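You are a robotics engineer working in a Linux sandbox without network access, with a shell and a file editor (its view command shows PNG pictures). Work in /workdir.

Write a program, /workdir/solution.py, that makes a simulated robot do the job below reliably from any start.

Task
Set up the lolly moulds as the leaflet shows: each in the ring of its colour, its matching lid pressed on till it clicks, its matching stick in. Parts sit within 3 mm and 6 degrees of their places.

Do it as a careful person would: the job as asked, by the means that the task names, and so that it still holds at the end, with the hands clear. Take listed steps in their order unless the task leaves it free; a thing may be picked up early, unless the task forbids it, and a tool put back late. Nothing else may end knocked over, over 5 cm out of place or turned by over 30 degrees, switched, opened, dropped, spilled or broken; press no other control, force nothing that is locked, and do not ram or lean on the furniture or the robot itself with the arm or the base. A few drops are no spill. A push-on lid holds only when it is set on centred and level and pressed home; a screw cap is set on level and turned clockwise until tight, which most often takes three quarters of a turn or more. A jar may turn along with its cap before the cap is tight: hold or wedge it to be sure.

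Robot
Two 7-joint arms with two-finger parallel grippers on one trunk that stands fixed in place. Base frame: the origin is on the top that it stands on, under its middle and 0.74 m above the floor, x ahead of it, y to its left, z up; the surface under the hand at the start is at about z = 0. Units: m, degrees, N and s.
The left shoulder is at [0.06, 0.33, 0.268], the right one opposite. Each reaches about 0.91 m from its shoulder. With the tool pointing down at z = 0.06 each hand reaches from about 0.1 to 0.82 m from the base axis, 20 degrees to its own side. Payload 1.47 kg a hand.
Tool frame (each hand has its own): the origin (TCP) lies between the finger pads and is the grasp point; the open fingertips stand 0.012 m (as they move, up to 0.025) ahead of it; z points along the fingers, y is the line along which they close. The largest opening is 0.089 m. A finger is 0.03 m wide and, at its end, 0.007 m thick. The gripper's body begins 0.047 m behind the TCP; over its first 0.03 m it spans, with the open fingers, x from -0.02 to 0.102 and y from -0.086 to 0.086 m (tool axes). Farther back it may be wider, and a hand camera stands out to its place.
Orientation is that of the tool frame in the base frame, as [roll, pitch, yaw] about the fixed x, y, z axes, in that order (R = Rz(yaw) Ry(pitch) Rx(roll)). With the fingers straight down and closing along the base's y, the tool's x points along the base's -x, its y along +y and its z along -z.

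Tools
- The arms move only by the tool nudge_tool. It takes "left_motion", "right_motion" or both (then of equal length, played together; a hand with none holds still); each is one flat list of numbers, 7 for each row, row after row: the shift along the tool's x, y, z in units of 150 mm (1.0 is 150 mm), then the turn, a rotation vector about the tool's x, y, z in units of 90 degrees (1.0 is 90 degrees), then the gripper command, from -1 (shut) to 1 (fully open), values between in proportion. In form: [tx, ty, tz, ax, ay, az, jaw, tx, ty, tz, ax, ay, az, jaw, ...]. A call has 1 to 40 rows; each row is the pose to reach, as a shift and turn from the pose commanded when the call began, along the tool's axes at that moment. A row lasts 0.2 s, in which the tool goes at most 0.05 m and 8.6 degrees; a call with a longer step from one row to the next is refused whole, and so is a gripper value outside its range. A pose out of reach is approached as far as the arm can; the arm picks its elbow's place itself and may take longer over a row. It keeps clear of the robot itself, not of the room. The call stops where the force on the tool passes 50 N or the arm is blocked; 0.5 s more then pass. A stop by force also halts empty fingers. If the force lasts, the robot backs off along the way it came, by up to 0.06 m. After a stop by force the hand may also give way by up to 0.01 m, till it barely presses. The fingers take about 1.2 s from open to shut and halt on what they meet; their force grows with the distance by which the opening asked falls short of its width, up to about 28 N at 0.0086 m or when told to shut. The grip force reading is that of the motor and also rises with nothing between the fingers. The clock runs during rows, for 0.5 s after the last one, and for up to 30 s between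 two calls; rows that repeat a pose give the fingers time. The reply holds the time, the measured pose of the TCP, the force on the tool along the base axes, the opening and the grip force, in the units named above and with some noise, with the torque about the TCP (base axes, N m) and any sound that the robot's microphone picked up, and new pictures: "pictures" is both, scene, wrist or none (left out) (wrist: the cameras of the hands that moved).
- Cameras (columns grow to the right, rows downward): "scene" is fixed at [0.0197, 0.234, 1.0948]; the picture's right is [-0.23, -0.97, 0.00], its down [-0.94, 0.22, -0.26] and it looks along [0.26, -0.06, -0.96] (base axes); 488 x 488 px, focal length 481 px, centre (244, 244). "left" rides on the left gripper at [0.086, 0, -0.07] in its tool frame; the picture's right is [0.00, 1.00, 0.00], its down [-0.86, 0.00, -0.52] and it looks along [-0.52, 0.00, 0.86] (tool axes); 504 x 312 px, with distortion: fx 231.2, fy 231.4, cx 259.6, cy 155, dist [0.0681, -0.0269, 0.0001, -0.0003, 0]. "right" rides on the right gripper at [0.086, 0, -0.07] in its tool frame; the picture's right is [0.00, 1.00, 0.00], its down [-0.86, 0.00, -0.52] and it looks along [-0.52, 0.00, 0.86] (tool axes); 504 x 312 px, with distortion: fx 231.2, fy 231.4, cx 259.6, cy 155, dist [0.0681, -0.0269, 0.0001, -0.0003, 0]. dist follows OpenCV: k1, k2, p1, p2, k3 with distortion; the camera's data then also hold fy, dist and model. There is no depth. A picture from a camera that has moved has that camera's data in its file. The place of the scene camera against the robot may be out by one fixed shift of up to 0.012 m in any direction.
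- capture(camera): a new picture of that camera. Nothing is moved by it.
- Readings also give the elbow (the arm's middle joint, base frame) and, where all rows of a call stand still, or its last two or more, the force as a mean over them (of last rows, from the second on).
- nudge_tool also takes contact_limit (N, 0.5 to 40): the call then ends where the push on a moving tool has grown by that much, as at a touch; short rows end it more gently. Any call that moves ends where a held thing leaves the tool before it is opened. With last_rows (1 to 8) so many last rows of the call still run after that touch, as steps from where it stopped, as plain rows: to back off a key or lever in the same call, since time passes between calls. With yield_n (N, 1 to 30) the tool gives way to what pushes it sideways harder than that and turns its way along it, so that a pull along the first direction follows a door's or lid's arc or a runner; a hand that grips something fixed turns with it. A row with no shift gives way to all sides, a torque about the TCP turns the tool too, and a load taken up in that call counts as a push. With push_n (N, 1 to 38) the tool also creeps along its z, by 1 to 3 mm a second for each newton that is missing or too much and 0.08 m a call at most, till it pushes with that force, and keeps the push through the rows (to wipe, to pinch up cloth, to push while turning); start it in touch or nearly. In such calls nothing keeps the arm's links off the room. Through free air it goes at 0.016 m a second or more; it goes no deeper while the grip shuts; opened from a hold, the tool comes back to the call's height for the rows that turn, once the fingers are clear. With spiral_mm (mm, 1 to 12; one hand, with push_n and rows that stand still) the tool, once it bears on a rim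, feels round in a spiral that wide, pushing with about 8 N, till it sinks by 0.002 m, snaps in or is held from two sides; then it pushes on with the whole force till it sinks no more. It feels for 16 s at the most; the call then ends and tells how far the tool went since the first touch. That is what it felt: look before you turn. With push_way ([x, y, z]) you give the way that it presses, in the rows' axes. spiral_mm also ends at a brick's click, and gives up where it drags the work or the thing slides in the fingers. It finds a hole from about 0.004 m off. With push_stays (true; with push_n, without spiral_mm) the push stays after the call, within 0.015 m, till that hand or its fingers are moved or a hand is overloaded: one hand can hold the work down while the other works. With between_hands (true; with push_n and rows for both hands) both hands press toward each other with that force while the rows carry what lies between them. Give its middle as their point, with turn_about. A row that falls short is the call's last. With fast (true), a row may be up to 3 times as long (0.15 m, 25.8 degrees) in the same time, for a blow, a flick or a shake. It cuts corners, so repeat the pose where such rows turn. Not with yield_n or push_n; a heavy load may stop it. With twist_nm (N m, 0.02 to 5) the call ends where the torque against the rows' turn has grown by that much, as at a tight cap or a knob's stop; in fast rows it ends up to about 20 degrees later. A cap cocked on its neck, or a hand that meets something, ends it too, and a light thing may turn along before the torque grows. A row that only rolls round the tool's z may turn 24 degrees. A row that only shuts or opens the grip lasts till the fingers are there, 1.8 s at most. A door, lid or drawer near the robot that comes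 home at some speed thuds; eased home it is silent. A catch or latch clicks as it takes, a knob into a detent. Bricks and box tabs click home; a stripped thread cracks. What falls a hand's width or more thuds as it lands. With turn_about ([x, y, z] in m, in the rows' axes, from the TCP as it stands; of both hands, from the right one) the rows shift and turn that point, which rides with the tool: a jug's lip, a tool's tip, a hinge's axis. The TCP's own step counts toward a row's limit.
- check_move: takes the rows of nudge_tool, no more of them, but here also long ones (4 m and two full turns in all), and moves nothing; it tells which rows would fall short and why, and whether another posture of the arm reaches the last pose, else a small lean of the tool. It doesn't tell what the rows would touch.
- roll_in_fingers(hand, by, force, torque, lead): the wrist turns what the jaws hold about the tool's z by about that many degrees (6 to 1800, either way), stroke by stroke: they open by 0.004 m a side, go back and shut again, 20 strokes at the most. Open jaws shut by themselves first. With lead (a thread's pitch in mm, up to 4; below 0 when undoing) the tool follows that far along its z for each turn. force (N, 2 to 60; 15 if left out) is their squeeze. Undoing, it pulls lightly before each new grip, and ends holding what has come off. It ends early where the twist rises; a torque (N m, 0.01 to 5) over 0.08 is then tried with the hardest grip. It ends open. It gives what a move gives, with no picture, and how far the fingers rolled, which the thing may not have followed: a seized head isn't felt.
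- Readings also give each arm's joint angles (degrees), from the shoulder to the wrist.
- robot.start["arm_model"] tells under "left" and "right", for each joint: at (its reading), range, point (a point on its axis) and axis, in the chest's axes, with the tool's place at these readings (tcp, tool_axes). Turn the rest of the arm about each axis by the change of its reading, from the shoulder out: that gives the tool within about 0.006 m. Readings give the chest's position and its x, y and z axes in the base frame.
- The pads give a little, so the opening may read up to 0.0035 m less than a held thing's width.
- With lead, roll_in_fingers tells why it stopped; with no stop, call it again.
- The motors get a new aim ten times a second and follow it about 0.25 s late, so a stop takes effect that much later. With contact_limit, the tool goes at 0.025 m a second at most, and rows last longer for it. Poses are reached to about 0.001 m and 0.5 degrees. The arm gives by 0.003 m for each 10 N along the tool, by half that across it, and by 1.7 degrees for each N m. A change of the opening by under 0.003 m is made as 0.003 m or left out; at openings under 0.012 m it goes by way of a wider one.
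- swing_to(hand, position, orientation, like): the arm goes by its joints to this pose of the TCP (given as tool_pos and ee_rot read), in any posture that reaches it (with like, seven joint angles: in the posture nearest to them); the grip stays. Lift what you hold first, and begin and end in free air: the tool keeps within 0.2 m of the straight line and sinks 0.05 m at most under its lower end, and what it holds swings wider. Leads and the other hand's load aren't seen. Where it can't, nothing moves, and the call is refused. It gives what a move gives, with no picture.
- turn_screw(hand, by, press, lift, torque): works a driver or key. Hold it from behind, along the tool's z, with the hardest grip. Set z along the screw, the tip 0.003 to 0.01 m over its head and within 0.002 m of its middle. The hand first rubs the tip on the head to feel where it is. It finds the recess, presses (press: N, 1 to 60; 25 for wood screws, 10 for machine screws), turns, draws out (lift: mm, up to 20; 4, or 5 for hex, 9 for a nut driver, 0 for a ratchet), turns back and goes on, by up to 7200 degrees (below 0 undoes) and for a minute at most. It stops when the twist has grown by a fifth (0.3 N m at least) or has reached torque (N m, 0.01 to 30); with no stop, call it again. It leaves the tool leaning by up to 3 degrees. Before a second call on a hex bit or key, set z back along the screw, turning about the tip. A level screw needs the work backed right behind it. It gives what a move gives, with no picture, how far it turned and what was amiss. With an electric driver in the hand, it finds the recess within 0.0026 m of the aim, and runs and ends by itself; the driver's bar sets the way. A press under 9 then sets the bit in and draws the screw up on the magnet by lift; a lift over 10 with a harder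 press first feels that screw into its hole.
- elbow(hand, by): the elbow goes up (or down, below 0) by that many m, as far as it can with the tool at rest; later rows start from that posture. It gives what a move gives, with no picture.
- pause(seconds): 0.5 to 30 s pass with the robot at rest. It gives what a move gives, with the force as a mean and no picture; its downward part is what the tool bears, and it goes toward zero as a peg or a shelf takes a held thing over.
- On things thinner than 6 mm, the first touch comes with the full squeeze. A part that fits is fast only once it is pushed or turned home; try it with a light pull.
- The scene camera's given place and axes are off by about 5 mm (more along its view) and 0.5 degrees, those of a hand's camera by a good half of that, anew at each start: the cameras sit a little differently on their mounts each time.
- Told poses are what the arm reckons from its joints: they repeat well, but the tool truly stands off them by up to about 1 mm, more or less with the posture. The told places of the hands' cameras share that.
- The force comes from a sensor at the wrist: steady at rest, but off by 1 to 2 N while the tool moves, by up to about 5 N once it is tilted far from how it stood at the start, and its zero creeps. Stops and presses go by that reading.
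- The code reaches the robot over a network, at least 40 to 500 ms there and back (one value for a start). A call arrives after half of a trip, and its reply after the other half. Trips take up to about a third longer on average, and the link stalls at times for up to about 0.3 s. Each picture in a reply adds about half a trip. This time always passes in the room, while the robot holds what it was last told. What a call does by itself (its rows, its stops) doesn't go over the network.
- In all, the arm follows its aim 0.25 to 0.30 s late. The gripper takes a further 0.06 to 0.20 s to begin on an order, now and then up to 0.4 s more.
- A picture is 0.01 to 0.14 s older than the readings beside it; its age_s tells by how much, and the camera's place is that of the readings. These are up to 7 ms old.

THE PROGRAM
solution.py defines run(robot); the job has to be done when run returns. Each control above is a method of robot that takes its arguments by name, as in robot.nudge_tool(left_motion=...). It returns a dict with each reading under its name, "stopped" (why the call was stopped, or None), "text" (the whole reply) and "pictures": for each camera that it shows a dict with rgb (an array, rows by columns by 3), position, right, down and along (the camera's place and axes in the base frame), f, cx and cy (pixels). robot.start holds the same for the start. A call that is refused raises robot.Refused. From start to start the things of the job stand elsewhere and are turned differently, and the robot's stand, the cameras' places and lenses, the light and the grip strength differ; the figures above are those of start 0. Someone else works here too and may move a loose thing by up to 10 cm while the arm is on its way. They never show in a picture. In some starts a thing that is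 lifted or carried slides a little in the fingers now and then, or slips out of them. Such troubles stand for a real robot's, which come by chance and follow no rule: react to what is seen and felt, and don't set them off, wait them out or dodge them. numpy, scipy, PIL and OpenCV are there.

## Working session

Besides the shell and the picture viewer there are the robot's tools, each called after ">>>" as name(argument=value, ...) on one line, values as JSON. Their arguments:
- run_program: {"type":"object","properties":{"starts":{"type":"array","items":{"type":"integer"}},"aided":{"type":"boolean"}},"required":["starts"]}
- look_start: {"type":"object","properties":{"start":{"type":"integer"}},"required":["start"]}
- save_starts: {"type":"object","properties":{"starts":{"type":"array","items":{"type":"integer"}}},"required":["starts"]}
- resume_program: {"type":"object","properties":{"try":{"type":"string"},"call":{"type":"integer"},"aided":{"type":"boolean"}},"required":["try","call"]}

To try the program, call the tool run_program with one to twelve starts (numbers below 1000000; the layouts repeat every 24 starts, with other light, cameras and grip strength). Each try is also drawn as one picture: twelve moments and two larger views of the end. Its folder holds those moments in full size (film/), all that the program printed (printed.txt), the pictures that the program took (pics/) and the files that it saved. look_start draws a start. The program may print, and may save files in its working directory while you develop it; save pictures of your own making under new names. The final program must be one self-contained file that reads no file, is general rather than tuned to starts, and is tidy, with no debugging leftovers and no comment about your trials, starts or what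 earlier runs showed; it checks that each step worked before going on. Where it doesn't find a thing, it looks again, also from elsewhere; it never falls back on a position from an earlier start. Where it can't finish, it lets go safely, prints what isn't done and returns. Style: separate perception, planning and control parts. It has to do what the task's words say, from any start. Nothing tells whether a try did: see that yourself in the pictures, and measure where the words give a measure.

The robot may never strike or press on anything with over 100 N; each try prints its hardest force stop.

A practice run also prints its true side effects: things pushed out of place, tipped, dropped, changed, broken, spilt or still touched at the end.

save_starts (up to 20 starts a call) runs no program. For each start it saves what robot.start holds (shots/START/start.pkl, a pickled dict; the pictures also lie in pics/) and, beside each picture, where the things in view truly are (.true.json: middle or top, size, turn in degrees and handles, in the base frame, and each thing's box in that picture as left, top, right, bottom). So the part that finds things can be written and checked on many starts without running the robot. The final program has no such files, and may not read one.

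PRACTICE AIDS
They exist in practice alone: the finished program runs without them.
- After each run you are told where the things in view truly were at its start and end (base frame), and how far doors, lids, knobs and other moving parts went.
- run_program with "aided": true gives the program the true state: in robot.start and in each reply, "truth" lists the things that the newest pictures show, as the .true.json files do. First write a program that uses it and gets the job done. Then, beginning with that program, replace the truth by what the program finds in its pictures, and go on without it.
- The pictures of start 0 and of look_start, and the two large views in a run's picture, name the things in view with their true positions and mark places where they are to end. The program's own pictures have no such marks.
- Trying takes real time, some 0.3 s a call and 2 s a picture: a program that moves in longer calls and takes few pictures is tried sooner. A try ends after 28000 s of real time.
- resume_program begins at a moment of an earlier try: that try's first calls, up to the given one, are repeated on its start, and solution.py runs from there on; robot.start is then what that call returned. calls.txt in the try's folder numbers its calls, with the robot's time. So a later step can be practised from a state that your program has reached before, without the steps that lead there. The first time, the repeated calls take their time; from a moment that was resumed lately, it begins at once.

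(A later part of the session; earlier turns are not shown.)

```bash
cd /workdir && cat src/40_control.py src/45_motion.py src/50_job.py
```

```text
# ======================================================================================
# Control: the robot's calls
# ======================================================================================

ROW_SHIFT, ROW_TURN = 0.15, np.pi / 2
STEP_SHIFT, STEP_TURN = 0.035, np.radians(7.5)
TOUCH_STEP, TOUCH_FORCE = 0.004, 4.0
MOST_ROWS = 40
LONGEST_ROUTE = 48


class Setback(Exception):
    """A step did not go as planned; the job takes stock and tries again."""


class Control:
    """Sends moves. Keeps the latest readings, the opening that each hand was last told and a count of clicks."""

    def __init__(self, robot):
        self.robot = robot
        self.reading = robot.start
        self.jaws = {hand: FULL_OPENING for hand in HANDS}
        self.clicks = 0

    def tool(self, hand):
        return Pose(np.array(self.reading[hand + "_tool_pos"], float),
                    Rotation.from_euler("xyz", self.reading[hand + "_ee_rot"], degrees=True).as_matrix())

    def posture(self, hand):
        return np.radians(self.reading[hand + "_joint angles"])

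    def opening(self, hand):
        return self.reading[hand + "_gripper_width"]

    def stopped(self):
        return self.reading["stopped"]

    def picture(self, hand):
        return self.robot.capture(camera=hand)["pictures"][hand]

    def wait(self):
        self.reading = self.robot.pause(seconds=1.0)

    def swing(self, hand, pose, posture):
        """A joint move; False if it was refused."""
        angles = Rotation.from_matrix(pose.axes).as_euler("xyz", degrees=True)
        try:
            self.reading = self.robot.swing_to(hand=hand, position=pose.position.tolist(),
                                               orientation=angles.tolist(), like=np.degrees(posture).tolist())
        except self.robot.Refused:
            return False
        if self.stopped():
            raise Setback(self.stopped())
        return True

    def glide(self, hand, *poses):
        """Moves the tool through free air, in straight lines through some poses.

        Rows count from the pose last commanded, which a push leaves off the true one; a second move makes up for that.
        """
        for way in (poses, poses[-1:]):
            self._nudge(hand, self._rows(hand, way, STEP_SHIFT))
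            log('glide err', ((self.tool(hand).position - poses[-1].position) * 1000).round(1), np.degrees(Rotation.from_matrix(self.tool(hand).axes @ poses[-1].axes.T).as_rotvec()).round(1))  # DEV
            if self.stopped():
                raise Setback(self.stopped())
            if np.linalg.norm(self.tool(hand).position - poses[-1].position) < 0.006:
                return
        raise Setback("a move fell short")

    def feel(self, hand, *poses):
        """Moves the tool slowly through some poses, and stops at a touch."""
        self._nudge(hand, self._rows(hand, poses, TOUCH_STEP), contact_limit=TOUCH_FORCE)
        log('feel err', ((self.tool(hand).position - poses[-1].position) * 1000).round(1), np.degrees(Rotation.from_matrix(self.tool(hand).axes @ poses[-1].axes.T).as_rotvec()).round(1))  # DEV

    def grip(self, hand, opening):
        """Drives the fingers to an opening, waits for them and gives the opening that they came to."""
        if opening != self.jaws[hand]:
            self.jaws[hand] = opening
            self._nudge(hand, [np.zeros(6)])
        return self.opening(hand)

    def push(self, hand, force, **options):
        """Presses downward with that force, from a touch."""
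        way = self.tool(hand).axes.T @ -UP
        if way[2] < 0.99:
            options["push_way"] = way.tolist()
        self._nudge(hand, [np.zeros(6)] * 5, push_n=force, **options)

    def _rows(self, hand, poses, step):
        start = self.tool(hand)
        rows = [np.zeros(6)]
        for pose in poses:
            row = np.append((pose.position - start.position) @ start.axes,
                            Rotation.from_matrix(start.axes.T @ pose.axes).as_rotvec())
            change = row - rows[-1]
            count = int(max(np.linalg.norm(change[:3]) / step, np.linalg.norm(change[3:]) / STEP_TURN)) + 1
            rows += list(np.linspace(rows[-1], row, min(count, MOST_ROWS // len(poses)) + 1)[1:])
        return rows[1:]

    def _nudge(self, hand, rows, **options):
        jaw = np.clip(2 * self.jaws[hand] / FULL_OPENING - 1, -1, 1)
        motion = [float(value) for row in rows for value in (*row[:3] / ROW_SHIFT, *row[3:] / ROW_TURN, jaw)]
        try:
            self.reading = self.robot.nudge_tool(**{hand + "_motion": motion}, **options)
        except self.robot.Refused as refusal:
            raise Setback(f"a move was refused: {refusal}")
        self.clicks += any(sound in str(self.reading.get("heard")) for sound in ("snap", "click"))


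# What a hand holds: the grasp, the part in the tool frame, and the stroke by which it was taken.
Load = namedtuple("Load", "grasp part origin")


class Motion:
    """Moves the working arm, and its load if it has one, along clear ways."""

    def __init__(self, control, arms, world):
        self.control, self.arms, self.world = control, arms, world
        self.hand = "right"
        self.load = None
        self.way_out = []

    def tool(self):
        return self.control.tool(self.hand)

    def posture(self):
        return self.control.posture(self.hand)

    def spheres(self, hand):
        return self.arms[hand].spheres(self.control.posture(hand), self.control.opening(hand))

    def space(self):
        """The room for the working arm as things stand."""
        part = self.load and self.load.part
        return Space(self.world, self.arms[self.hand], self.spheres(other(self.hand)),
                     self.control.opening(self.hand), part, {part and part.key}, ROUTE_MARGIN)

    def holds(self):
        """Whether the fingers are still kept apart by the load."""
        return self.control.opening(self.hand) > 0.4 * self.load.grasp.width

    def travel(self, goal):
        """Takes the arm to a posture; False if there is no way."""
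        arm, space, route = self.arms[self.hand], self.space(), []
        for _ in range(LONGEST_ROUTE):
            present = self.posture()
            if arm.alike(present, goal):
                return True
            route = route or space.route(present, goal)
            if route is None:
                log('no route', self.hand, np.degrees(present).round(), np.degrees(goal).round(), space.gaps(np.array([present, goal])).round(3))  # DEV
                return False
            posture, *route = space.pieces(present, route[0]) + route[1:]
            if not self._swing(space, posture):
                print('swing failed', self.hand, np.degrees(present).round(), np.degrees(posture).round(), np.degrees(self.posture()).round())  # DEV
                return False
            if np.abs(self.posture() - posture).max() > np.radians(10):
                route = []
        return False

    def _swing(self, space, posture):
        """One joint move. The robot may refuse one that tilts a load; the tool is then led along it by rows."""
        arm, present = self.arms[self.hand], self.posture()
        if self.control.swing(self.hand, arm.tool(posture), posture):
            return arm.alike(self.posture(), posture)
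        poses = [arm.tool(step) for step in np.linspace(present, posture, 5)[1:]]
        tilts = max(angle_between(pose.axes[2], self.tool().axes[2]) for pose in poses) > np.radians(8)
        if not (self.load and tilts and space.can_glide(present, poses)):
            return False
        for pose in poses:
            self.control.glide(self.hand, pose)
        log('special glided', np.degrees(posture).round(), np.degrees(self.posture()).round())  # DEV
        return True

    def reach(self, strokes):
        """Goes to the top of the best stroke that there is a way to."""
        for stroke in strokes[:30:5]:
            self.world.tried.append((self.arms[self.hand], stroke.work))
            if self.travel(stroke.posture):
                log('stroke', self.hand, round(stroke.cost, 2), np.degrees(stroke.posture).round())  # DEV
                return stroke
        raise Setback("there was no clear way for the arm")

    def work_with(self, hand):
        """Parks the other arm and makes this one the working one."""
        self.hand = other(hand)
        self.travel(PARK)
        self.hand = hand

    def hover(self, stroke, work):
        """Goes down a stroke until the tool stands just short of the work pose."""
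        self.way_out = [work.shifted(shift) for shift in stroke.way]
        self.control.glide(self.hand, *self.way_out[-2::-1])

    def touch(self, stroke, work, beyond=0.0):
        """Feels its way from there to the work pose, or beyond it; gives how far short of it the tool stopped."""
        back = unit(stroke.way[0])
        self.way_out = [work.shifted(shift) for shift in stroke.way]
        self.control.feel(self.hand, self.way_out[0].shifted(-0.003 * back), work.shifted(-beyond * back))
        return (self.tool().position - work.position) @ back

    def leave(self):
        """Goes back to the top of the stroke that the tool is in, if it is in one."""
        height = self.tool().position[2]
        poses, self.way_out = [pose for pose in self.way_out[1:] if pose.position[2] > height + 0.002], []
        if poses:
            self.control.glide(self.hand, *poses)

    def release(self):
        """Opens the fingers, and gives the part where it was let go."""
        part = self.load.part.carried(self.tool())
        self.control.grip(self.hand, self.load.grasp.width + PLAY - 0.003)
        self.load = None
        return part


# ======================================================================================
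# The job: what to look at, and what to do in which order
# ======================================================================================

LOOK_ROUND = np.radians([-120, 0, 120])
VIEWPOINTS = (("right", 0.34, -0.2), ("left", 0.34, 0.22), ("right", 0.32, -0.44), ("left", 0.32, 0.44),
              ("right", 0.34, 0.0), ("right", 0.26, -0.6), ("right", 0.47, -0.1), ("left", 0.47, 0.15))
PRESS_FORCES = (26, 38)
# How far above its seat a part may come to a stop and still be in it, for it may have slid down in the fingers.
SEATED_WITHIN = {"mould": 0.015, "lid": 0.007, "stick": 0.015}
ATTEMPTS = 6
PASSES = 3


class Lookout:
    """Takes pictures with the hand cameras, and keeps what is known of the world up to date."""

    def __init__(self, motion, first_pictures):
        self.motion, self.world = motion, motion.world
        self.cameras = {hand: Camera(first_pictures[hand]) for hand in HANDS}

    def view(self):
        motion, hand = self.motion, self.motion.hand
        own = motion.spheres(hand)[:np.sum(motion.arms[hand].links < 5)]
        return View(motion.control.picture(hand), self.cameras[hand], motion.tool(), motion.control.opening(hand),
                    np.vstack([own, motion.spheres(other(hand)), MAST]))

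    def look(self):
        """Takes a picture, sees how the load sits in the fingers, and makes sure that no other part has moved."""
        view, load = self.view(), self.motion.load
        if load:
            if not self.motion.holds():
                raise Setback("it slipped from the fingers")
            self.motion.load = load._replace(part=fit_held(view, load.part, load.grasp.tip, self.world))
            self.world.put(self.motion.load.part.carried(view.tool))
        if review(view, self.world, load and load.part.key):
            raise Setback("something has been moved")
        return view

    def look_round(self, hand, places):
        """Takes three pictures, turning the wrist between them, at the first place with room for it."""
        motion = self.motion
        if not motion.load:
            motion.work_with(hand)
        space, present = motion.space(), motion.posture()
        for place in places:
            poses = [Pose(np.array(place), downward(heading)) for heading in HEADINGS]
            for stroke in space.strokes(poses, np.zeros((len(poses), 1, 3)), present)[:12:4]:
                postures = np.tile(stroke.posture, (len(LOOK_ROUND), 1))
                postures[:, 6] = LOOK_ROUND * (-1 if present[6] > 0 else 1)
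                if stroke.cost < 4 and space.gaps(postures).min() > LEAST_GAP and motion.travel(postures[0]):
                    return [self.view() for posture in postures if motion.travel(posture)]
        return []

    def look_from(self, viewpoint):
        hand, x, y = viewpoint
        return self.look_round(hand, [(x + ahead, y, 0.3) for ahead in (0, 0.04, 0.08)])

    def look_over(self, point, hand=None, heights=(0.22,)):
        """Pictures from close over a point on the table; unless a hand is named, with the one on that side."""
        hand = hand or ("left" if point[1] > 0 else "right")
        away = unit((point - self.motion.arms[hand].shoulder) * [1, 1, 0])
        shifts = [far * way for far in (0, 0.05, 0.1, 0.15, 0.2) for way in (away, np.eye(3)[0], -away)]
        return self.look_round(hand, [np.append(point[:2], z) + shift for shift in shifts[2:] for z in heights])

    def survey(self):
        """Finds the room's limits and all the things, and learns how the cameras sit."""
        views = self.look_from(VIEWPOINTS[0]) + self.look_from(VIEWPOINTS[1])
        measure_room(views, self.world)
        take_stock(views, self.world)
        for viewpoint in VIEWPOINTS[2:]:
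            if self.world.missing():
                views += self.look_from(viewpoint)
                take_stock(views, self.world)
        if not self.world.rings():
            raise Setback("the stand was not found")
        for hand in (self.motion.hand, other(self.motion.hand)):
            views += self.look_over(self.world.stand_middle(), hand)
            calibrate(self.cameras[hand], [view for view in views if view.camera is self.cameras[hand]], self.world)
        take_stock(views, self.world)

    def search(self, key):
        """Looks for a part in any pose: from over its last place, then from one viewpoint after another."""
        last = self.world.strays.pop(key, None)
        views = [] if last is None else self.look_over(last)
        for viewpoint in (*VIEWPOINTS, None):
            if views and self.world.can_seat(key) and sits(views, self.world.seat(resting(*key)), self.world):
                return self.world.put_seated(resting(*key))
            if views and (part := find_anyhow(views, key, self.world)):
                return self.inspect(part, views) if part.tilt else self.world.put(part)
            views += self.look_from(viewpoint) if viewpoint else []

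    def inspect(self, part, views):
        """Looks at a fallen part from as low as there is room, where its outline tells more of how it lies."""
        self.world.put(part)
        views = views + self.look_over(part.middle, heights=(0.1, 0.14, 0.18, 0.22))
        self.world.lose(part)
        self.world.put(find_anyhow(views, part.key, self.world) or part)

    def sight(self, view, part):
        """Measures where a part is that should be near its known place."""
        fit = refine([view], [part], TURNING_ON_TABLE, self.world)
        log('sight', part.key, ((fit.bodies[0].foot - part.foot) * 1000).round(1), round(fit.support, 2), fit.in_sight, (fit.bodies[0].foot * 1000).round(1))  # DEV
        if fit.support < 0.55 or fit.in_sight < 20:
            self.world.lose(part)
            raise Setback("it is not where it was")
        self.world.put(*fit.bodies)
        return fit.bodies[0]

    def sight_seat(self, view, part):
        """Measures where the stand is, and what the part is to sit on."""
        world = self.world
        fit = refine([view], world.stand(), TURNING_ON_TABLE, world, (8, 4, 2))
        log('stand', ((fit.bodies[0].foot - world.stand()[0].foot) * 1000).round(1), round(fit.support, 2), fit.in_sight)  # DEV
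        if fit.support < 0.5 or fit.in_sight < 80:
            find_stand([view], world)
            raise Setback("the stand is not where it was")
        world.put(*fit.bodies)
        if part.name != "mould":
            base = world.bodies[SEATED_ON[part.name], part.colour]
            fit = refine([view], [base], 0.05 * ON_TABLE, world, (4, 2))
            log('base', base.key, ((fit.bodies[0].foot - base.foot) * 1000).round(1), round(fit.support, 2), fit.in_sight, 'to ring', ((fit.bodies[0].foot - world.bodies['ring', base.colour].foot) * 1000).round(1)[:2])  # DEV
            world.put(*fit.bodies)
        return world.seat(part)

    def confirm(self, views, key):
        """Gives up a seated part if it is seen not to be there. For a lid its click counts."""
        part = self.world.bodies[key]
        if sits(views, part, self.world) is False and part.name != "lid":
            self.world.lose(part)
            raise Setback("it is not seen in its place")


class Job:
    def __init__(self, robot):
        start = robot.start
        arms = {hand: Arm(hand, start["arm_model"][hand], start["chest position"]) for hand in HANDS}
        self.world = World()
        self.control = Control(robot)
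        self.planner = Planner(self.world, arms, self.control.posture)
        self.motion = Motion(self.control, arms, self.world)
        self.lookout = Lookout(self.motion, start["pictures"])
        spheres = self.motion.spheres("right")
        self.world.wall = min(self.world.wall, (spheres[:, 1] - spheres[:, 3]).min() - 0.005)

    def pick(self, part, plan):
        """Takes a part, looking at it from above and again from just short of it."""
        motion, lookout, grasp = self.motion, self.lookout, plan.grasp
        motion.work_with(plan.hand)
        stroke = motion.reach(self.planner.picks(plan.hand, part, grasp, plan.wrist))
        held = part.shown_as(WHOLE[part.name]).carried(stroke.work.inverse())
        self.control.grip(plan.hand, grasp.width + PLAY)
        view = lookout.look()
        if colour_share(view, part, self.world) is not None:
            part = lookout.sight(view, part)
        motion.hover(stroke, aligned(stroke.work.axes, held, part))
        part = lookout.sight(lookout.look(), part)
        work = aligned(stroke.work.axes, held, part)
        short = motion.touch(stroke, work)
        if short > 0.003 or abs(self.control.grip(plan.hand, 0.0) - grasp.width) > 0.005:
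            self.world.lose(part)
            raise Setback("the fingers did not close on it")
        taken = part.carried(motion.tool().inverse())
        taken.foot[1], taken.axis[1] = held.foot[1], held.axis[1]
        log('held', self.control.opening(plan.hand), (taken.foot * 1000).round(1), np.degrees(taken.axis[:2]).round(1))  # DEV
        motion.load = Load(grasp, held.placed(taken.foot, unit(taken.axis)), stroke._replace(work=work))
        motion.leave()

    def seat(self):
        """Puts the load in its place, if this hand can do so with this grasp."""
        motion, lookout, (grasp, part, _) = self.motion, self.lookout, self.motion.load
        strokes = grasp.seats and self.planner.placings(motion.hand, part, grasp, wrist_family(motion.posture()),
                                                        self.world.seat(part))
        if not strokes:
            return
        stroke = motion.reach(strokes)
        target = lookout.sight_seat(lookout.look(), part)
        work, clicks = aligned(stroke.work.axes, motion.load.part, target), self.control.clicks
        motion.hover(stroke, work)
        short = motion.touch(stroke, work, 0.003)
        log('high', round(short * 1000, 1))  # DEV
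        if part.name == "stick" and abs(short + SEAT_HEIGHT["stick"] - MOUTH_HEIGHT["stick"]) < 0.006:
            self.control.push(motion.hand, 8, spiral_mm=5)
            short = motion.tool().position[2] - work.position[2]
        if short > SEATED_WITHIN[part.name] or not motion.holds():
            raise Setback("it did not go in")
        if part.name == "lid":
            self.press_home(clicks)
        motion.release()
        self.world.put_seated(part)
        motion.leave()
        lookout.confirm([lookout.view()], part.key)

    def press_home(self, clicks_before):
        for force in PRESS_FORCES:
            self.control.push(self.motion.hand, force)
            if self.control.clicks > clicks_before:
                return
        raise Setback("it did not click")

    def set_down(self):
        """Leaves the load at a stopover on the table, to be taken afresh."""
        motion, (grasp, part, origin) = self.motion, self.motion.load
        for tilt in release_tilts(part.carried(origin.work)):
            if strokes := self.planner.stopover(motion.hand, part, grasp, wrist_family(motion.posture()), tilt):
                return self.lower(motion.reach(strokes))

    def put_back(self):
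        self.lower(self.motion.reach([self.motion.load.origin]))

    def lower(self, stroke):
        """Goes gently down a stroke until the load rests, and lets go of it."""
        motion, part = self.motion, self.motion.load.part
        self.lookout.look()
        work = stroke.work.shifted(part.carried(stroke.work).foot - motion.load.part.carried(stroke.work).foot)
        gentle = stroke._replace(way=stroke.way[1:])
        motion.hover(gentle, work)
        if motion.touch(gentle, work, 0.005) > 0.012:
            raise Setback("something is in the way")
        self.world.lose(motion.release())
        motion.leave()

    def let_go(self):
        """The last resort: lowers the load where it is, until it rests on something."""
        motion, tool = self.motion, self.motion.tool()
        motion.way_out = [tool, tool]
        self.control.feel(motion.hand, tool.shifted(-(motion.load.part.carried(tool).lowest + 0.005) * UP))
        self.world.lose(motion.release())
        motion.leave()

    def attempt(self, key, step, *arguments):
        """Does a step. After a setback it notes a lost load, frees the fingers and draws the hand back."""
        motion, control = self.motion, self.control
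        try:
            step(*arguments)
        except Setback as setback:
            print(f"{key[1]} {key[0]}: {setback}")
            control.wait()
            if motion.load and not motion.holds():
                self.world.lose(motion.load.part.carried(motion.tool()))
                motion.load = None
            with suppress(Setback):
                if not motion.load and control.jaws[motion.hand] == 0:
                    control.grip(motion.hand, control.opening(motion.hand) + PLAY)
                motion.leave()

    def set_up(self, key):
        """Tries to get one part seated, and ends with the hand empty."""
        world = self.world
        world.tried.clear()
        for _ in range(ATTEMPTS):
            for stray in {*world.strays, key} - set(world.bodies):
                self.attempt(stray, self.lookout.search, stray)
            if key not in world.bodies or key in world.seated:
                return
            part = world.bodies[key]
            plan = self.planner.choose(part, self.motion.hand)
            log('==', key, (part.foot * 1000).round(), plan)  # DEV
            if plan is None:
                print(f"{key[1]} {key[0]}: out of reach for now")
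                return
            if not plan.grasp.seats or plan.grasp.tilt or plan.wrist: log('special', key, part.foot.round(3), plan.hand, plan.wrist, round(np.degrees(plan.grasp.tilt)), plan.grasp.seats)  # DEV
            self.attempt(key, self.pick, part, plan)
            for step in (self.seat, self.seat, self.seat, self.set_down, self.set_down, self.put_back, self.let_go):
                if self.motion.load:
                    self.attempt(key, step)

    def to_do(self, name):
        """The parts of one kind whose turn it is, from the working hand's side of the table to the other."""
        world, side = self.world, self.motion.arms[self.motion.hand].side
        keys = [(name, colour) for colour in COLOURS if (name, colour) not in world.seated and world.can_seat((name, colour))]
        return sorted(keys, key=lambda key: side * world.bodies[key].foot[1] if key in world.bodies else np.inf)

    def run(self):
        """Follows the leaflet's steps in their order, and has a last look at the result."""
        self.lookout.survey()
        for name in WHOLE:
            for _ in range(PASSES):
                for key in self.to_do(name):
                    self.set_up(key)
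        views = self.lookout.look_over(self.world.stand_middle(), self.motion.hand)
        for key in sorted(key for key in self.world.seated if key[0] == "stick"):
            self.attempt(key, self.lookout.confirm, views, key)
            self.set_up(key)

    def finish(self):
        with suppress(Setback):
            self.motion.travel(PARK)
        left = [f"{colour} {name}" for name in WHOLE for colour in COLOURS if (name, colour) not in self.world.seated]
        print("Not done: " + ", ".join(left) if left else "All six moulds are set up.")


def run(robot):
    job = Job(robot)
    try:
        job.run()
    except Setback as setback:
        print(f"Stopped: {setback}")
    job.finish()
```

```bash
cd /workdir && sed -n 1,330p src/20_perception.py
```

```text
# ======================================================================================
# Perception: finding the things in the hand cameras' pictures
# ======================================================================================

TABLE_TINT = np.array([1.06, 1.01, 0.93])
# For each colour: how far the hue may lie under and over its own, and the saturations at which
# patches are cut out. Glare pales the colours, and the wooden holder is a pale orange.
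COLOUR_LIMITS = {"red": (24, 11, (0.25, 0.42)), "orange": (12, 11, (0.33, 0.5, 0.64)),
                 "yellow": (12, 22, (0.33, 0.5)), "green": (42, 42, (0.17, 0.32)),
                 "blue": (28, 25, (0.22, 0.4)), "purple": (30, 38, (0.17, 0.3))}
# By about so many pixels a blurred outline may be swollen or shrunk.
SWELL = 0.2
MAP_CELL = 0.005
MAP_X, MAP_Y = np.arange(0.0, 0.85, MAP_CELL), np.arange(-0.9, 0.9, MAP_CELL)
ON_TABLE = np.array([[1, 0, 0, 0, 0, 0], [0, 1, 0, 0, 0, 0]]) * 0.02
TURNING_ON_TABLE = np.vstack([ON_TABLE, [0, 0, 0, 0, 0, 0.2]])
IN_FINGERS = np.diag([0.0003, 0.0005, 0.003, 0.005, 0.02, 0.0])[:5]
LEAST_SLIDE = np.array([0.002, 0.002, 0.0045])
ANYHOW = np.diag([0.005] * 3 + [0.15] * 3)

Edges = namedtuple("Edges", "points pulls misses expected")
NO_EDGES = Edges(np.zeros((0, 3)), np.zeros((0, 3)), np.zeros(0), 0)
Fit = namedtuple("Fit", "bodies support in_sight")


class Camera:
    """What is learnt about a hand camera: its colour cast and how it truly sits on its mount."""

    def __init__(self, picture):
        pixels = picture["rgb"][:180].reshape(-1, 3).astype(float)
        bright = pixels.max(1)
        plain = pixels[(pixels.min(1) > 0.66 * bright) & (bright > 70)]
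        table = np.median(plain, 0) if len(plain) > 1000 else TABLE_TINT
        self.gains = TABLE_TINT * table.mean() / table
        self.shift = np.zeros(3)
        self.twist = np.zeros(3)
        self.calibrated = False


class View:
    """One picture, sorted into the six colours, with the places that the robot hides."""

    def __init__(self, picture, camera, tool, opening, robot_spheres):
        self.camera, self.tool = camera, tool
        self.told_position = np.array(picture["position"], float)
        self.told_axes = Rotation.from_matrix(
            np.column_stack([picture["right"], picture["down"], picture["along"]])).as_matrix()
        self.focal = np.array([picture["f"], picture.get("fy", picture["f"])])
        self.centre = np.array([picture["cx"], picture["cy"]])
        self.distortion = np.array(picture.get("dist", np.zeros(5)), float)
        self.size = np.array(picture["rgb"].shape[1::-1])
        self.recalibrate()
        self.rgb = cv2.GaussianBlur((picture["rgb"] * camera.gains).astype(np.float32), (0, 0), 0.7)
        self.strengths = colour_strengths(self.rgb)
        self.hidden = self._hidden(opening, robot_spheres)

    def recalibrate(self):
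        self.position = self.told_position + self.told_axes @ self.camera.shift
        self.axes = self.told_axes @ turn(self.camera.twist)

    def project(self, points):
        local = (points - self.position) @ self.axes
        flat = local[..., :2] / np.maximum(local[..., 2:], 1e-3)
        x, y = flat[..., 0], flat[..., 1]
        k1, k2, p1, p2, k3 = self.distortion
        r2 = np.minimum(x * x + y * y, 2.2)
        tangential = np.stack([2 * p1 * x * y + p2 * (r2 + 2 * x * x), p1 * (r2 + 2 * y * y) + 2 * p2 * x * y], -1)
        bent = flat * (1 + r2 * (k1 + r2 * (k2 + r2 * k3)))[..., None] + np.clip(tangential, -0.01, 0.01)
        return np.clip(bent * self.focal + self.centre, -4000, 4000)

    def rays(self, pixels):
        matrix = np.array([[self.focal[0], 0, self.centre[0]], [0, self.focal[1], self.centre[1]], [0, 0, 1]])
        flat = cv2.undistortPoints(np.array(pixels, float).reshape(-1, 1, 2), matrix, self.distortion)[:, 0]
        return unit(np.column_stack([flat, np.ones(len(flat))]) @ self.axes.T)

    def at_height(self, pixel, height):
        """The point at that height which a pixel shows, or None if it looks too flat or upward."""
        ray = self.rays(pixel)[0]
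        if ray[2] > -0.25 or height > self.position[2] - 0.03:
            return None
        return self.position + ray * (height - self.position[2]) / ray[2]

    def faces(self, points):
        return (points - self.position) @ self.axes[:, 2] > 0.04

    def frames(self, body):
        """Whether some of the body may be in the picture."""
        return self.faces(body.middle) and (np.abs(self.project(body.middle) - self.centre) < self.centre + 25).all()

    def sample(self, image, pixels):
        pixels = np.atleast_3d(pixels.T).T.astype(np.float32)
        return cv2.remap(image, pixels[..., 0], pixels[..., 1], cv2.INTER_LINEAR, borderMode=cv2.BORDER_REPLICATE)

    def shows(self, pixels, hidden=None):
        """Which pixels lie in the picture and are not hidden."""
        hidden = self.hidden if hidden is None else hidden
        inside = ((pixels > 3) & (pixels < self.size - 4)).all(-1)
        whole = np.clip(np.round(pixels).astype(int), 0, self.size - 1)
        return inside & (hidden[whole[..., 1], whole[..., 0]] == 0)

    def paint(self, canvas, points, value=1, grow=0):
        """Fills the convex outline of some points."""
        hull = cv2.convexHull(np.round(self.project(points) * 16).astype(np.int32))
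        cv2.fillConvexPoly(canvas, hull, value, cv2.LINE_8, 4)
        if grow:
            cv2.polylines(canvas, [hull], True, value, 2 * grow, cv2.LINE_8, 4)

    def silhouette(self, body):
        canvas = np.zeros_like(self.hidden)
        for rim in body.rims(24):
            self.paint(canvas, rim)
        if body.shape is RING:
            self.paint(canvas, body.foot + (body.rims(24)[0] - body.foot) * RING_HOLE / RING.pieces[0][0][1], 0)
        return canvas

    def hidden_by(self, bodies):
        canvas = self.hidden.copy()
        for body in bodies:
            if self.faces(body.middle):
                for rim in body.rims(16):
                    self.paint(canvas, rim, grow=3)
        return canvas

    def hidden_for(self, body, world):
        """Where the body's outline cannot show: behind nearer things, or against its own colour."""
        ray = body.middle - self.position
        covers = []
        for other in world.bodies.values():
            to_other = other.middle - self.position
            in_line = np.linalg.norm(np.cross(to_other, unit(ray))) < 0.12
            if in_line and other.key != body.key and (other.colour == body.colour or to_other @ to_other < ray @ ray):
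                covers.append(other)
        canvas = self.hidden_by(covers)
        for box in world.furniture():
            if (body.middle[2] < box.half[2] - 0.005
                    and box_distance(beads(body.middle, self.position, 0.02), box).min() < 0.025):
                self.paint(canvas, box_corners(box), grow=2)
        return canvas

    def _hidden(self, opening, robot_spheres):
        canvas = np.zeros(self.size[::-1], np.uint8)
        tip, half = fingertip_reach(opening), opening / 2
        outline = ((0, 0.008), (0.03, 0.013), (0.042, 0.024), (0.06, 0.04), (0.075, 0.042))
        for side in (1, -1):
            for pair in zip(outline, outline[1:]):
                corners = np.array([(x, side * (half + y), tip - back)
                                    for back, thick in pair for x in (-0.016, 0.016) for y in (0, thick)])
                self.paint(canvas, self.tool.position + corners @ self.tool.axes.T,
                           grow=3 if self.camera.calibrated else 12)
        ball = unit(np.array([p for p in np.ndindex(3, 3, 3) if p != (1, 1, 1)]) - 1.0)
        for *centre, radius in robot_spheres:
            if (centre - self.position) @ self.axes[:, 2] > radius + 0.01:
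                self.paint(canvas, centre + 1.1 * radius * ball)
        if self.faces(box_corners(MAST_PLATE)).all():
            self.paint(canvas, box_corners(MAST_PLATE), grow=3)
        return canvas


def colour_strengths(rgb):
    """For each colour, the saturation of the pixels that have its hue."""
    hue, saturation, value = cv2.split(cv2.cvtColor(rgb / 255, cv2.COLOR_RGB2HSV))
    saturation *= np.minimum(1, value / 0.1)
    strengths = {}
    for colour, (under, over, _) in COLOUR_LIMITS.items():
        off = (hue - HUES[colour] + 180) % 360 - 180
        strengths[colour] = saturation * np.clip(0.5 + np.minimum(off + under, over - off) / 4, 0, 1)
    return strengths


def outline(view, body):
    """Points on the body's silhouette, about two pixels apart, with their outward normals."""
    rims = body.rims()
    flats = [view.project(rim).astype(np.float32) for rim in rims]
    hulls = [cv2.convexHull(flat, returnPoints=False)[:, 0] for flat in flats]
    points, normals = [], []
    for piece, (rim, flat, hull) in enumerate(zip(rims, flats, hulls)):
        loop = np.append(hull, hull[0])
        sides = np.diff(flat[loop], axis=0)
        along = np.append(0, np.cumsum(np.linalg.norm(sides, axis=1) + 1e-6))
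        marks = np.arange(0, along[-1], max(2.0, along[-1] / 160))
        spots = np.column_stack([np.interp(marks, along, rim[loop, k]) for k in range(3)])
        side = sides[np.searchsorted(along, marks, side="right") - 1]
        outward = unit(side[:, ::-1] * [1, -1] + 1e-9)
        pixels = view.project(spots)
        outward *= np.sign(((pixels - flat[hull].mean(0)) * outward).sum(1))[:, None]
        free = np.ones(len(spots), bool)
        for other in set(range(len(rims))) - {piece}:
            free &= [cv2.pointPolygonTest(flats[other][hulls[other]], tuple(pixel), True) < -1.5 for pixel in pixels]
        points.append(spots[free])
        normals.append(outward[free])
    return np.vstack(points), np.vstack(normals)


def trace(view, body, reach, hidden):
    """Looks up to `reach` pixels across the body's expected outline for the edge of its colour.

    Gives the outline's points with an edge, how a shift of each moves its pixel across the outline,
    the edges' distances in pixels, and the number of points that should have been in sight.
    """
    points, normals = outline(view, body)
    pixels = view.project(points)
    seen = view.shows(pixels, hidden) & view.shows(pixels + 2 * normals, hidden)
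    if not seen.any():
        return NO_EDGES
    points, normals, pixels = points[seen], normals[seen], pixels[seen]
    steps = np.arange(-reach - 3, reach + 3.1, 0.5)
    sums = np.cumsum(view.sample(view.strengths[body.colour], pixels[:, None] + steps[:, None] * normals[:, None]), 1)
    falls = (2 * sums[:, 6:-6] - sums[:, :-12] - sums[:, 12:]) / 6
    offsets = steps[6:-6] + 0.25
    best = np.argmax(np.minimum(falls, 0.2 + 0.3 * falls) - 0.08 * np.abs(offsets) / reach, 1)
    coarse = offsets[best]
    near = np.arange(-2.5, 2.6, 0.5)
    colours = view.sample(view.rgb, pixels[:, None] + (coarse[:, None] + near)[..., None] * normals[:, None])
    chroma = colours - colours.mean(2, keepdims=True)
    contrast = chroma[:, :2].mean(1) - chroma[:, -2:].mean(1)
    slope = -np.diff(np.einsum("nsc,nc->ns", chroma, contrast), axis=1)
    weights = np.maximum(slope - 0.4 * slope.max(1, keepdims=True), 0) + 1e-9
    misses = coarse + weights @ (near[:-1] + 0.25) / weights.sum(1)
    good = ((falls[np.arange(len(best)), best] > 0.11) & (np.linalg.norm(contrast, axis=1) > 7)
            & view.shows(pixels + misses[:, None] * normals, hidden))
    moved = view.project(points[:, None] + 1e-5 * np.eye(3)) - pixels[:, None]
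    pulls = np.einsum("nkp,np->nk", moved, normals) / 1e-5
    return Edges(points[good], pulls[good], misses[good], len(points))


def robust_step(design, misses, so_far, scale):
    """Solves design @ step = misses, with outliers faded out and unit priors on so_far + step."""
    step = np.zeros(design.shape[1])
    for _ in range(6):
        weighted = design.T / (1 + ((misses - design @ step) / scale) ** 2) / 0.7 ** 2
        step = np.linalg.solve(weighted @ design + np.eye(len(step)), weighted @ misses - so_far)
    return step


def twist_rows(edges, pivot):
    return np.hstack([edges.pulls, np.cross(edges.points - pivot, edges.pulls)])


def twisted(bodies, twist, pivot):
    axes = turn(twist[3:])
    return [body.carried(Pose(pivot + twist[:3] - axes @ pivot, axes)) for body in bodies]


def sight_lines(views, bodies, world):
    """For each picture that may show one of the bodies: the view, the body's index and what hides it."""
    return [(view, index, view.hidden_for(body, world))
            for view in views for index, body in enumerate(bodies) if view.frames(body)]


def trace_all(lines, bodies, reach):
    found = [NO_EDGES] + [trace(view, bodies[index], reach, hidden) for view, index, hidden in lines]
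    return Edges(*(np.concatenate(column) for column in list(zip(*found))[:3]), sum(e.expected for e in found))


def refine(views, bodies, freedoms, world, reaches=(14, 7, 3, 2), pivot=None):
    """Moves bodies, as one, so that their outlines fit the pictures.

    Each row of freedoms is a shift and a turn about the pivot, of the size that is likely.
    Of the outline's points that are in sight, the support is the share with an edge on it.
    """
    pivot = np.mean([body.middle for body in bodies], 0) if pivot is None else pivot
    lines = sight_lines(views, bodies, world)
    amounts = np.zeros(len(freedoms) + 1)
    fit = Fit(bodies, 0.0, 0)
    for reach in reaches:
        edges = trace_all(lines, fit.bodies, reach)
        if len(edges.misses) < 8:
            return Fit(bodies, 0.0, edges.expected)
        swell = np.full(len(edges.misses), SWELL)
        design = np.column_stack([twist_rows(edges, pivot + amounts[:-1] @ freedoms[:, :3]) @ freedoms.T, swell])
        misses = edges.misses - swell * amounts[-1]
        step = robust_step(design, misses, amounts, reach / 4)
        amounts += step
        fit = Fit(twisted(bodies, amounts[:-1] @ freedoms, pivot),
                  (np.abs(misses - design @ step) < 1.0).sum() / edges.expected, edges.expected)
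    return fit


def calibrate(camera, views, world):
    """Finds how the camera sits on its mount, and where things stand, from pictures at several turns of the hand."""
    spread = np.array([0.004] * 3 + [0.008] * 3)
    groups = [world.stand()] + [[part] for part in world.loose()]
    lines = [[sight_lines([view], group, world) for view in views] for group in groups]
    for reach in (10, 5, 3, 2):
        design, misses = [], []
        pivots = [np.mean([body.middle for body in group], 0) for group in groups]
        for index, group in enumerate(groups):
            for view, seen in zip(views, lines[index]):
                edges = trace_all(seen, group, reach)
                rows = np.zeros((len(edges.misses), 7 + 3 * len(groups)))
                mount = twist_rows(edges, view.position).reshape(-1, 3) @ view.told_axes
                rows[:, :6], rows[:, 6] = -spread * mount.reshape(-1, 6), 0.3
                rows[:, 7 + 3 * index:10 + 3 * index] = twist_rows(edges, pivots[index]) @ TURNING_ON_TABLE.T
                design.append(rows)
                misses.append(edges.misses)
        design, misses = np.vstack(design), np.concatenate(misses)
        so_far = np.zeros(design.shape[1])
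        so_far[:6] = np.append(camera.shift, camera.twist) / spread
        step = robust_step(design, misses, so_far, reach / 4)
        camera.shift, camera.twist = np.split((so_far + step)[:6] * spread, 2)
        groups = [twisted(group, amounts @ TURNING_ON_TABLE, pivot)
                  for group, amounts, pivot in zip(groups, step[7:].reshape(-1, 3), pivots)]
        for view in views:
            view.recalibrate()
    world.put(*(body for group in groups for body in group))
    camera.calibrated = (np.abs(misses - design @ step) < 0.7).sum() > 300
    log('calib', camera.calibrated, len(misses), (np.abs(misses - design @ step) < 0.7).mean().round(2), (camera.shift * 1000).round(1), np.degrees(camera.twist).round(2), 'swell', round(step[6] * 0.3, 2))  # DEV


def blobs(view, colour, hidden, level):
    """The patches of one colour, each as a mask with its middle."""
    mask = np.uint8((view.strengths[colour] > level) & (hidden == 0))
    mask = cv2.morphologyEx(mask, cv2.MORPH_OPEN, np.ones((3, 3), np.uint8))
    count, labels, stats, middles = cv2.connectedComponentsWithStats(mask)
    return [(labels == k, middles[k]) for k in range(1, count) if stats[k, cv2.CC_STAT_AREA] >= 40]


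def hidden_by_kin(view, colour, world):
    """Where the robot or a known thing of that colour is in the picture."""
    return view.hidden_by([body.shown_as(WHOLE.get(body.name, RING))
                           for body in world.bodies.values() if body.colour == colour])


def match_blob(view, blob, middle, body, hidden):
    """Slides a body over the table until its silhouette lies on a patch; gives it with their overlap."""
    height = body.middle[2]
    target = view.at_height(middle, height)
    if target is None:
        return body, 0.0
```

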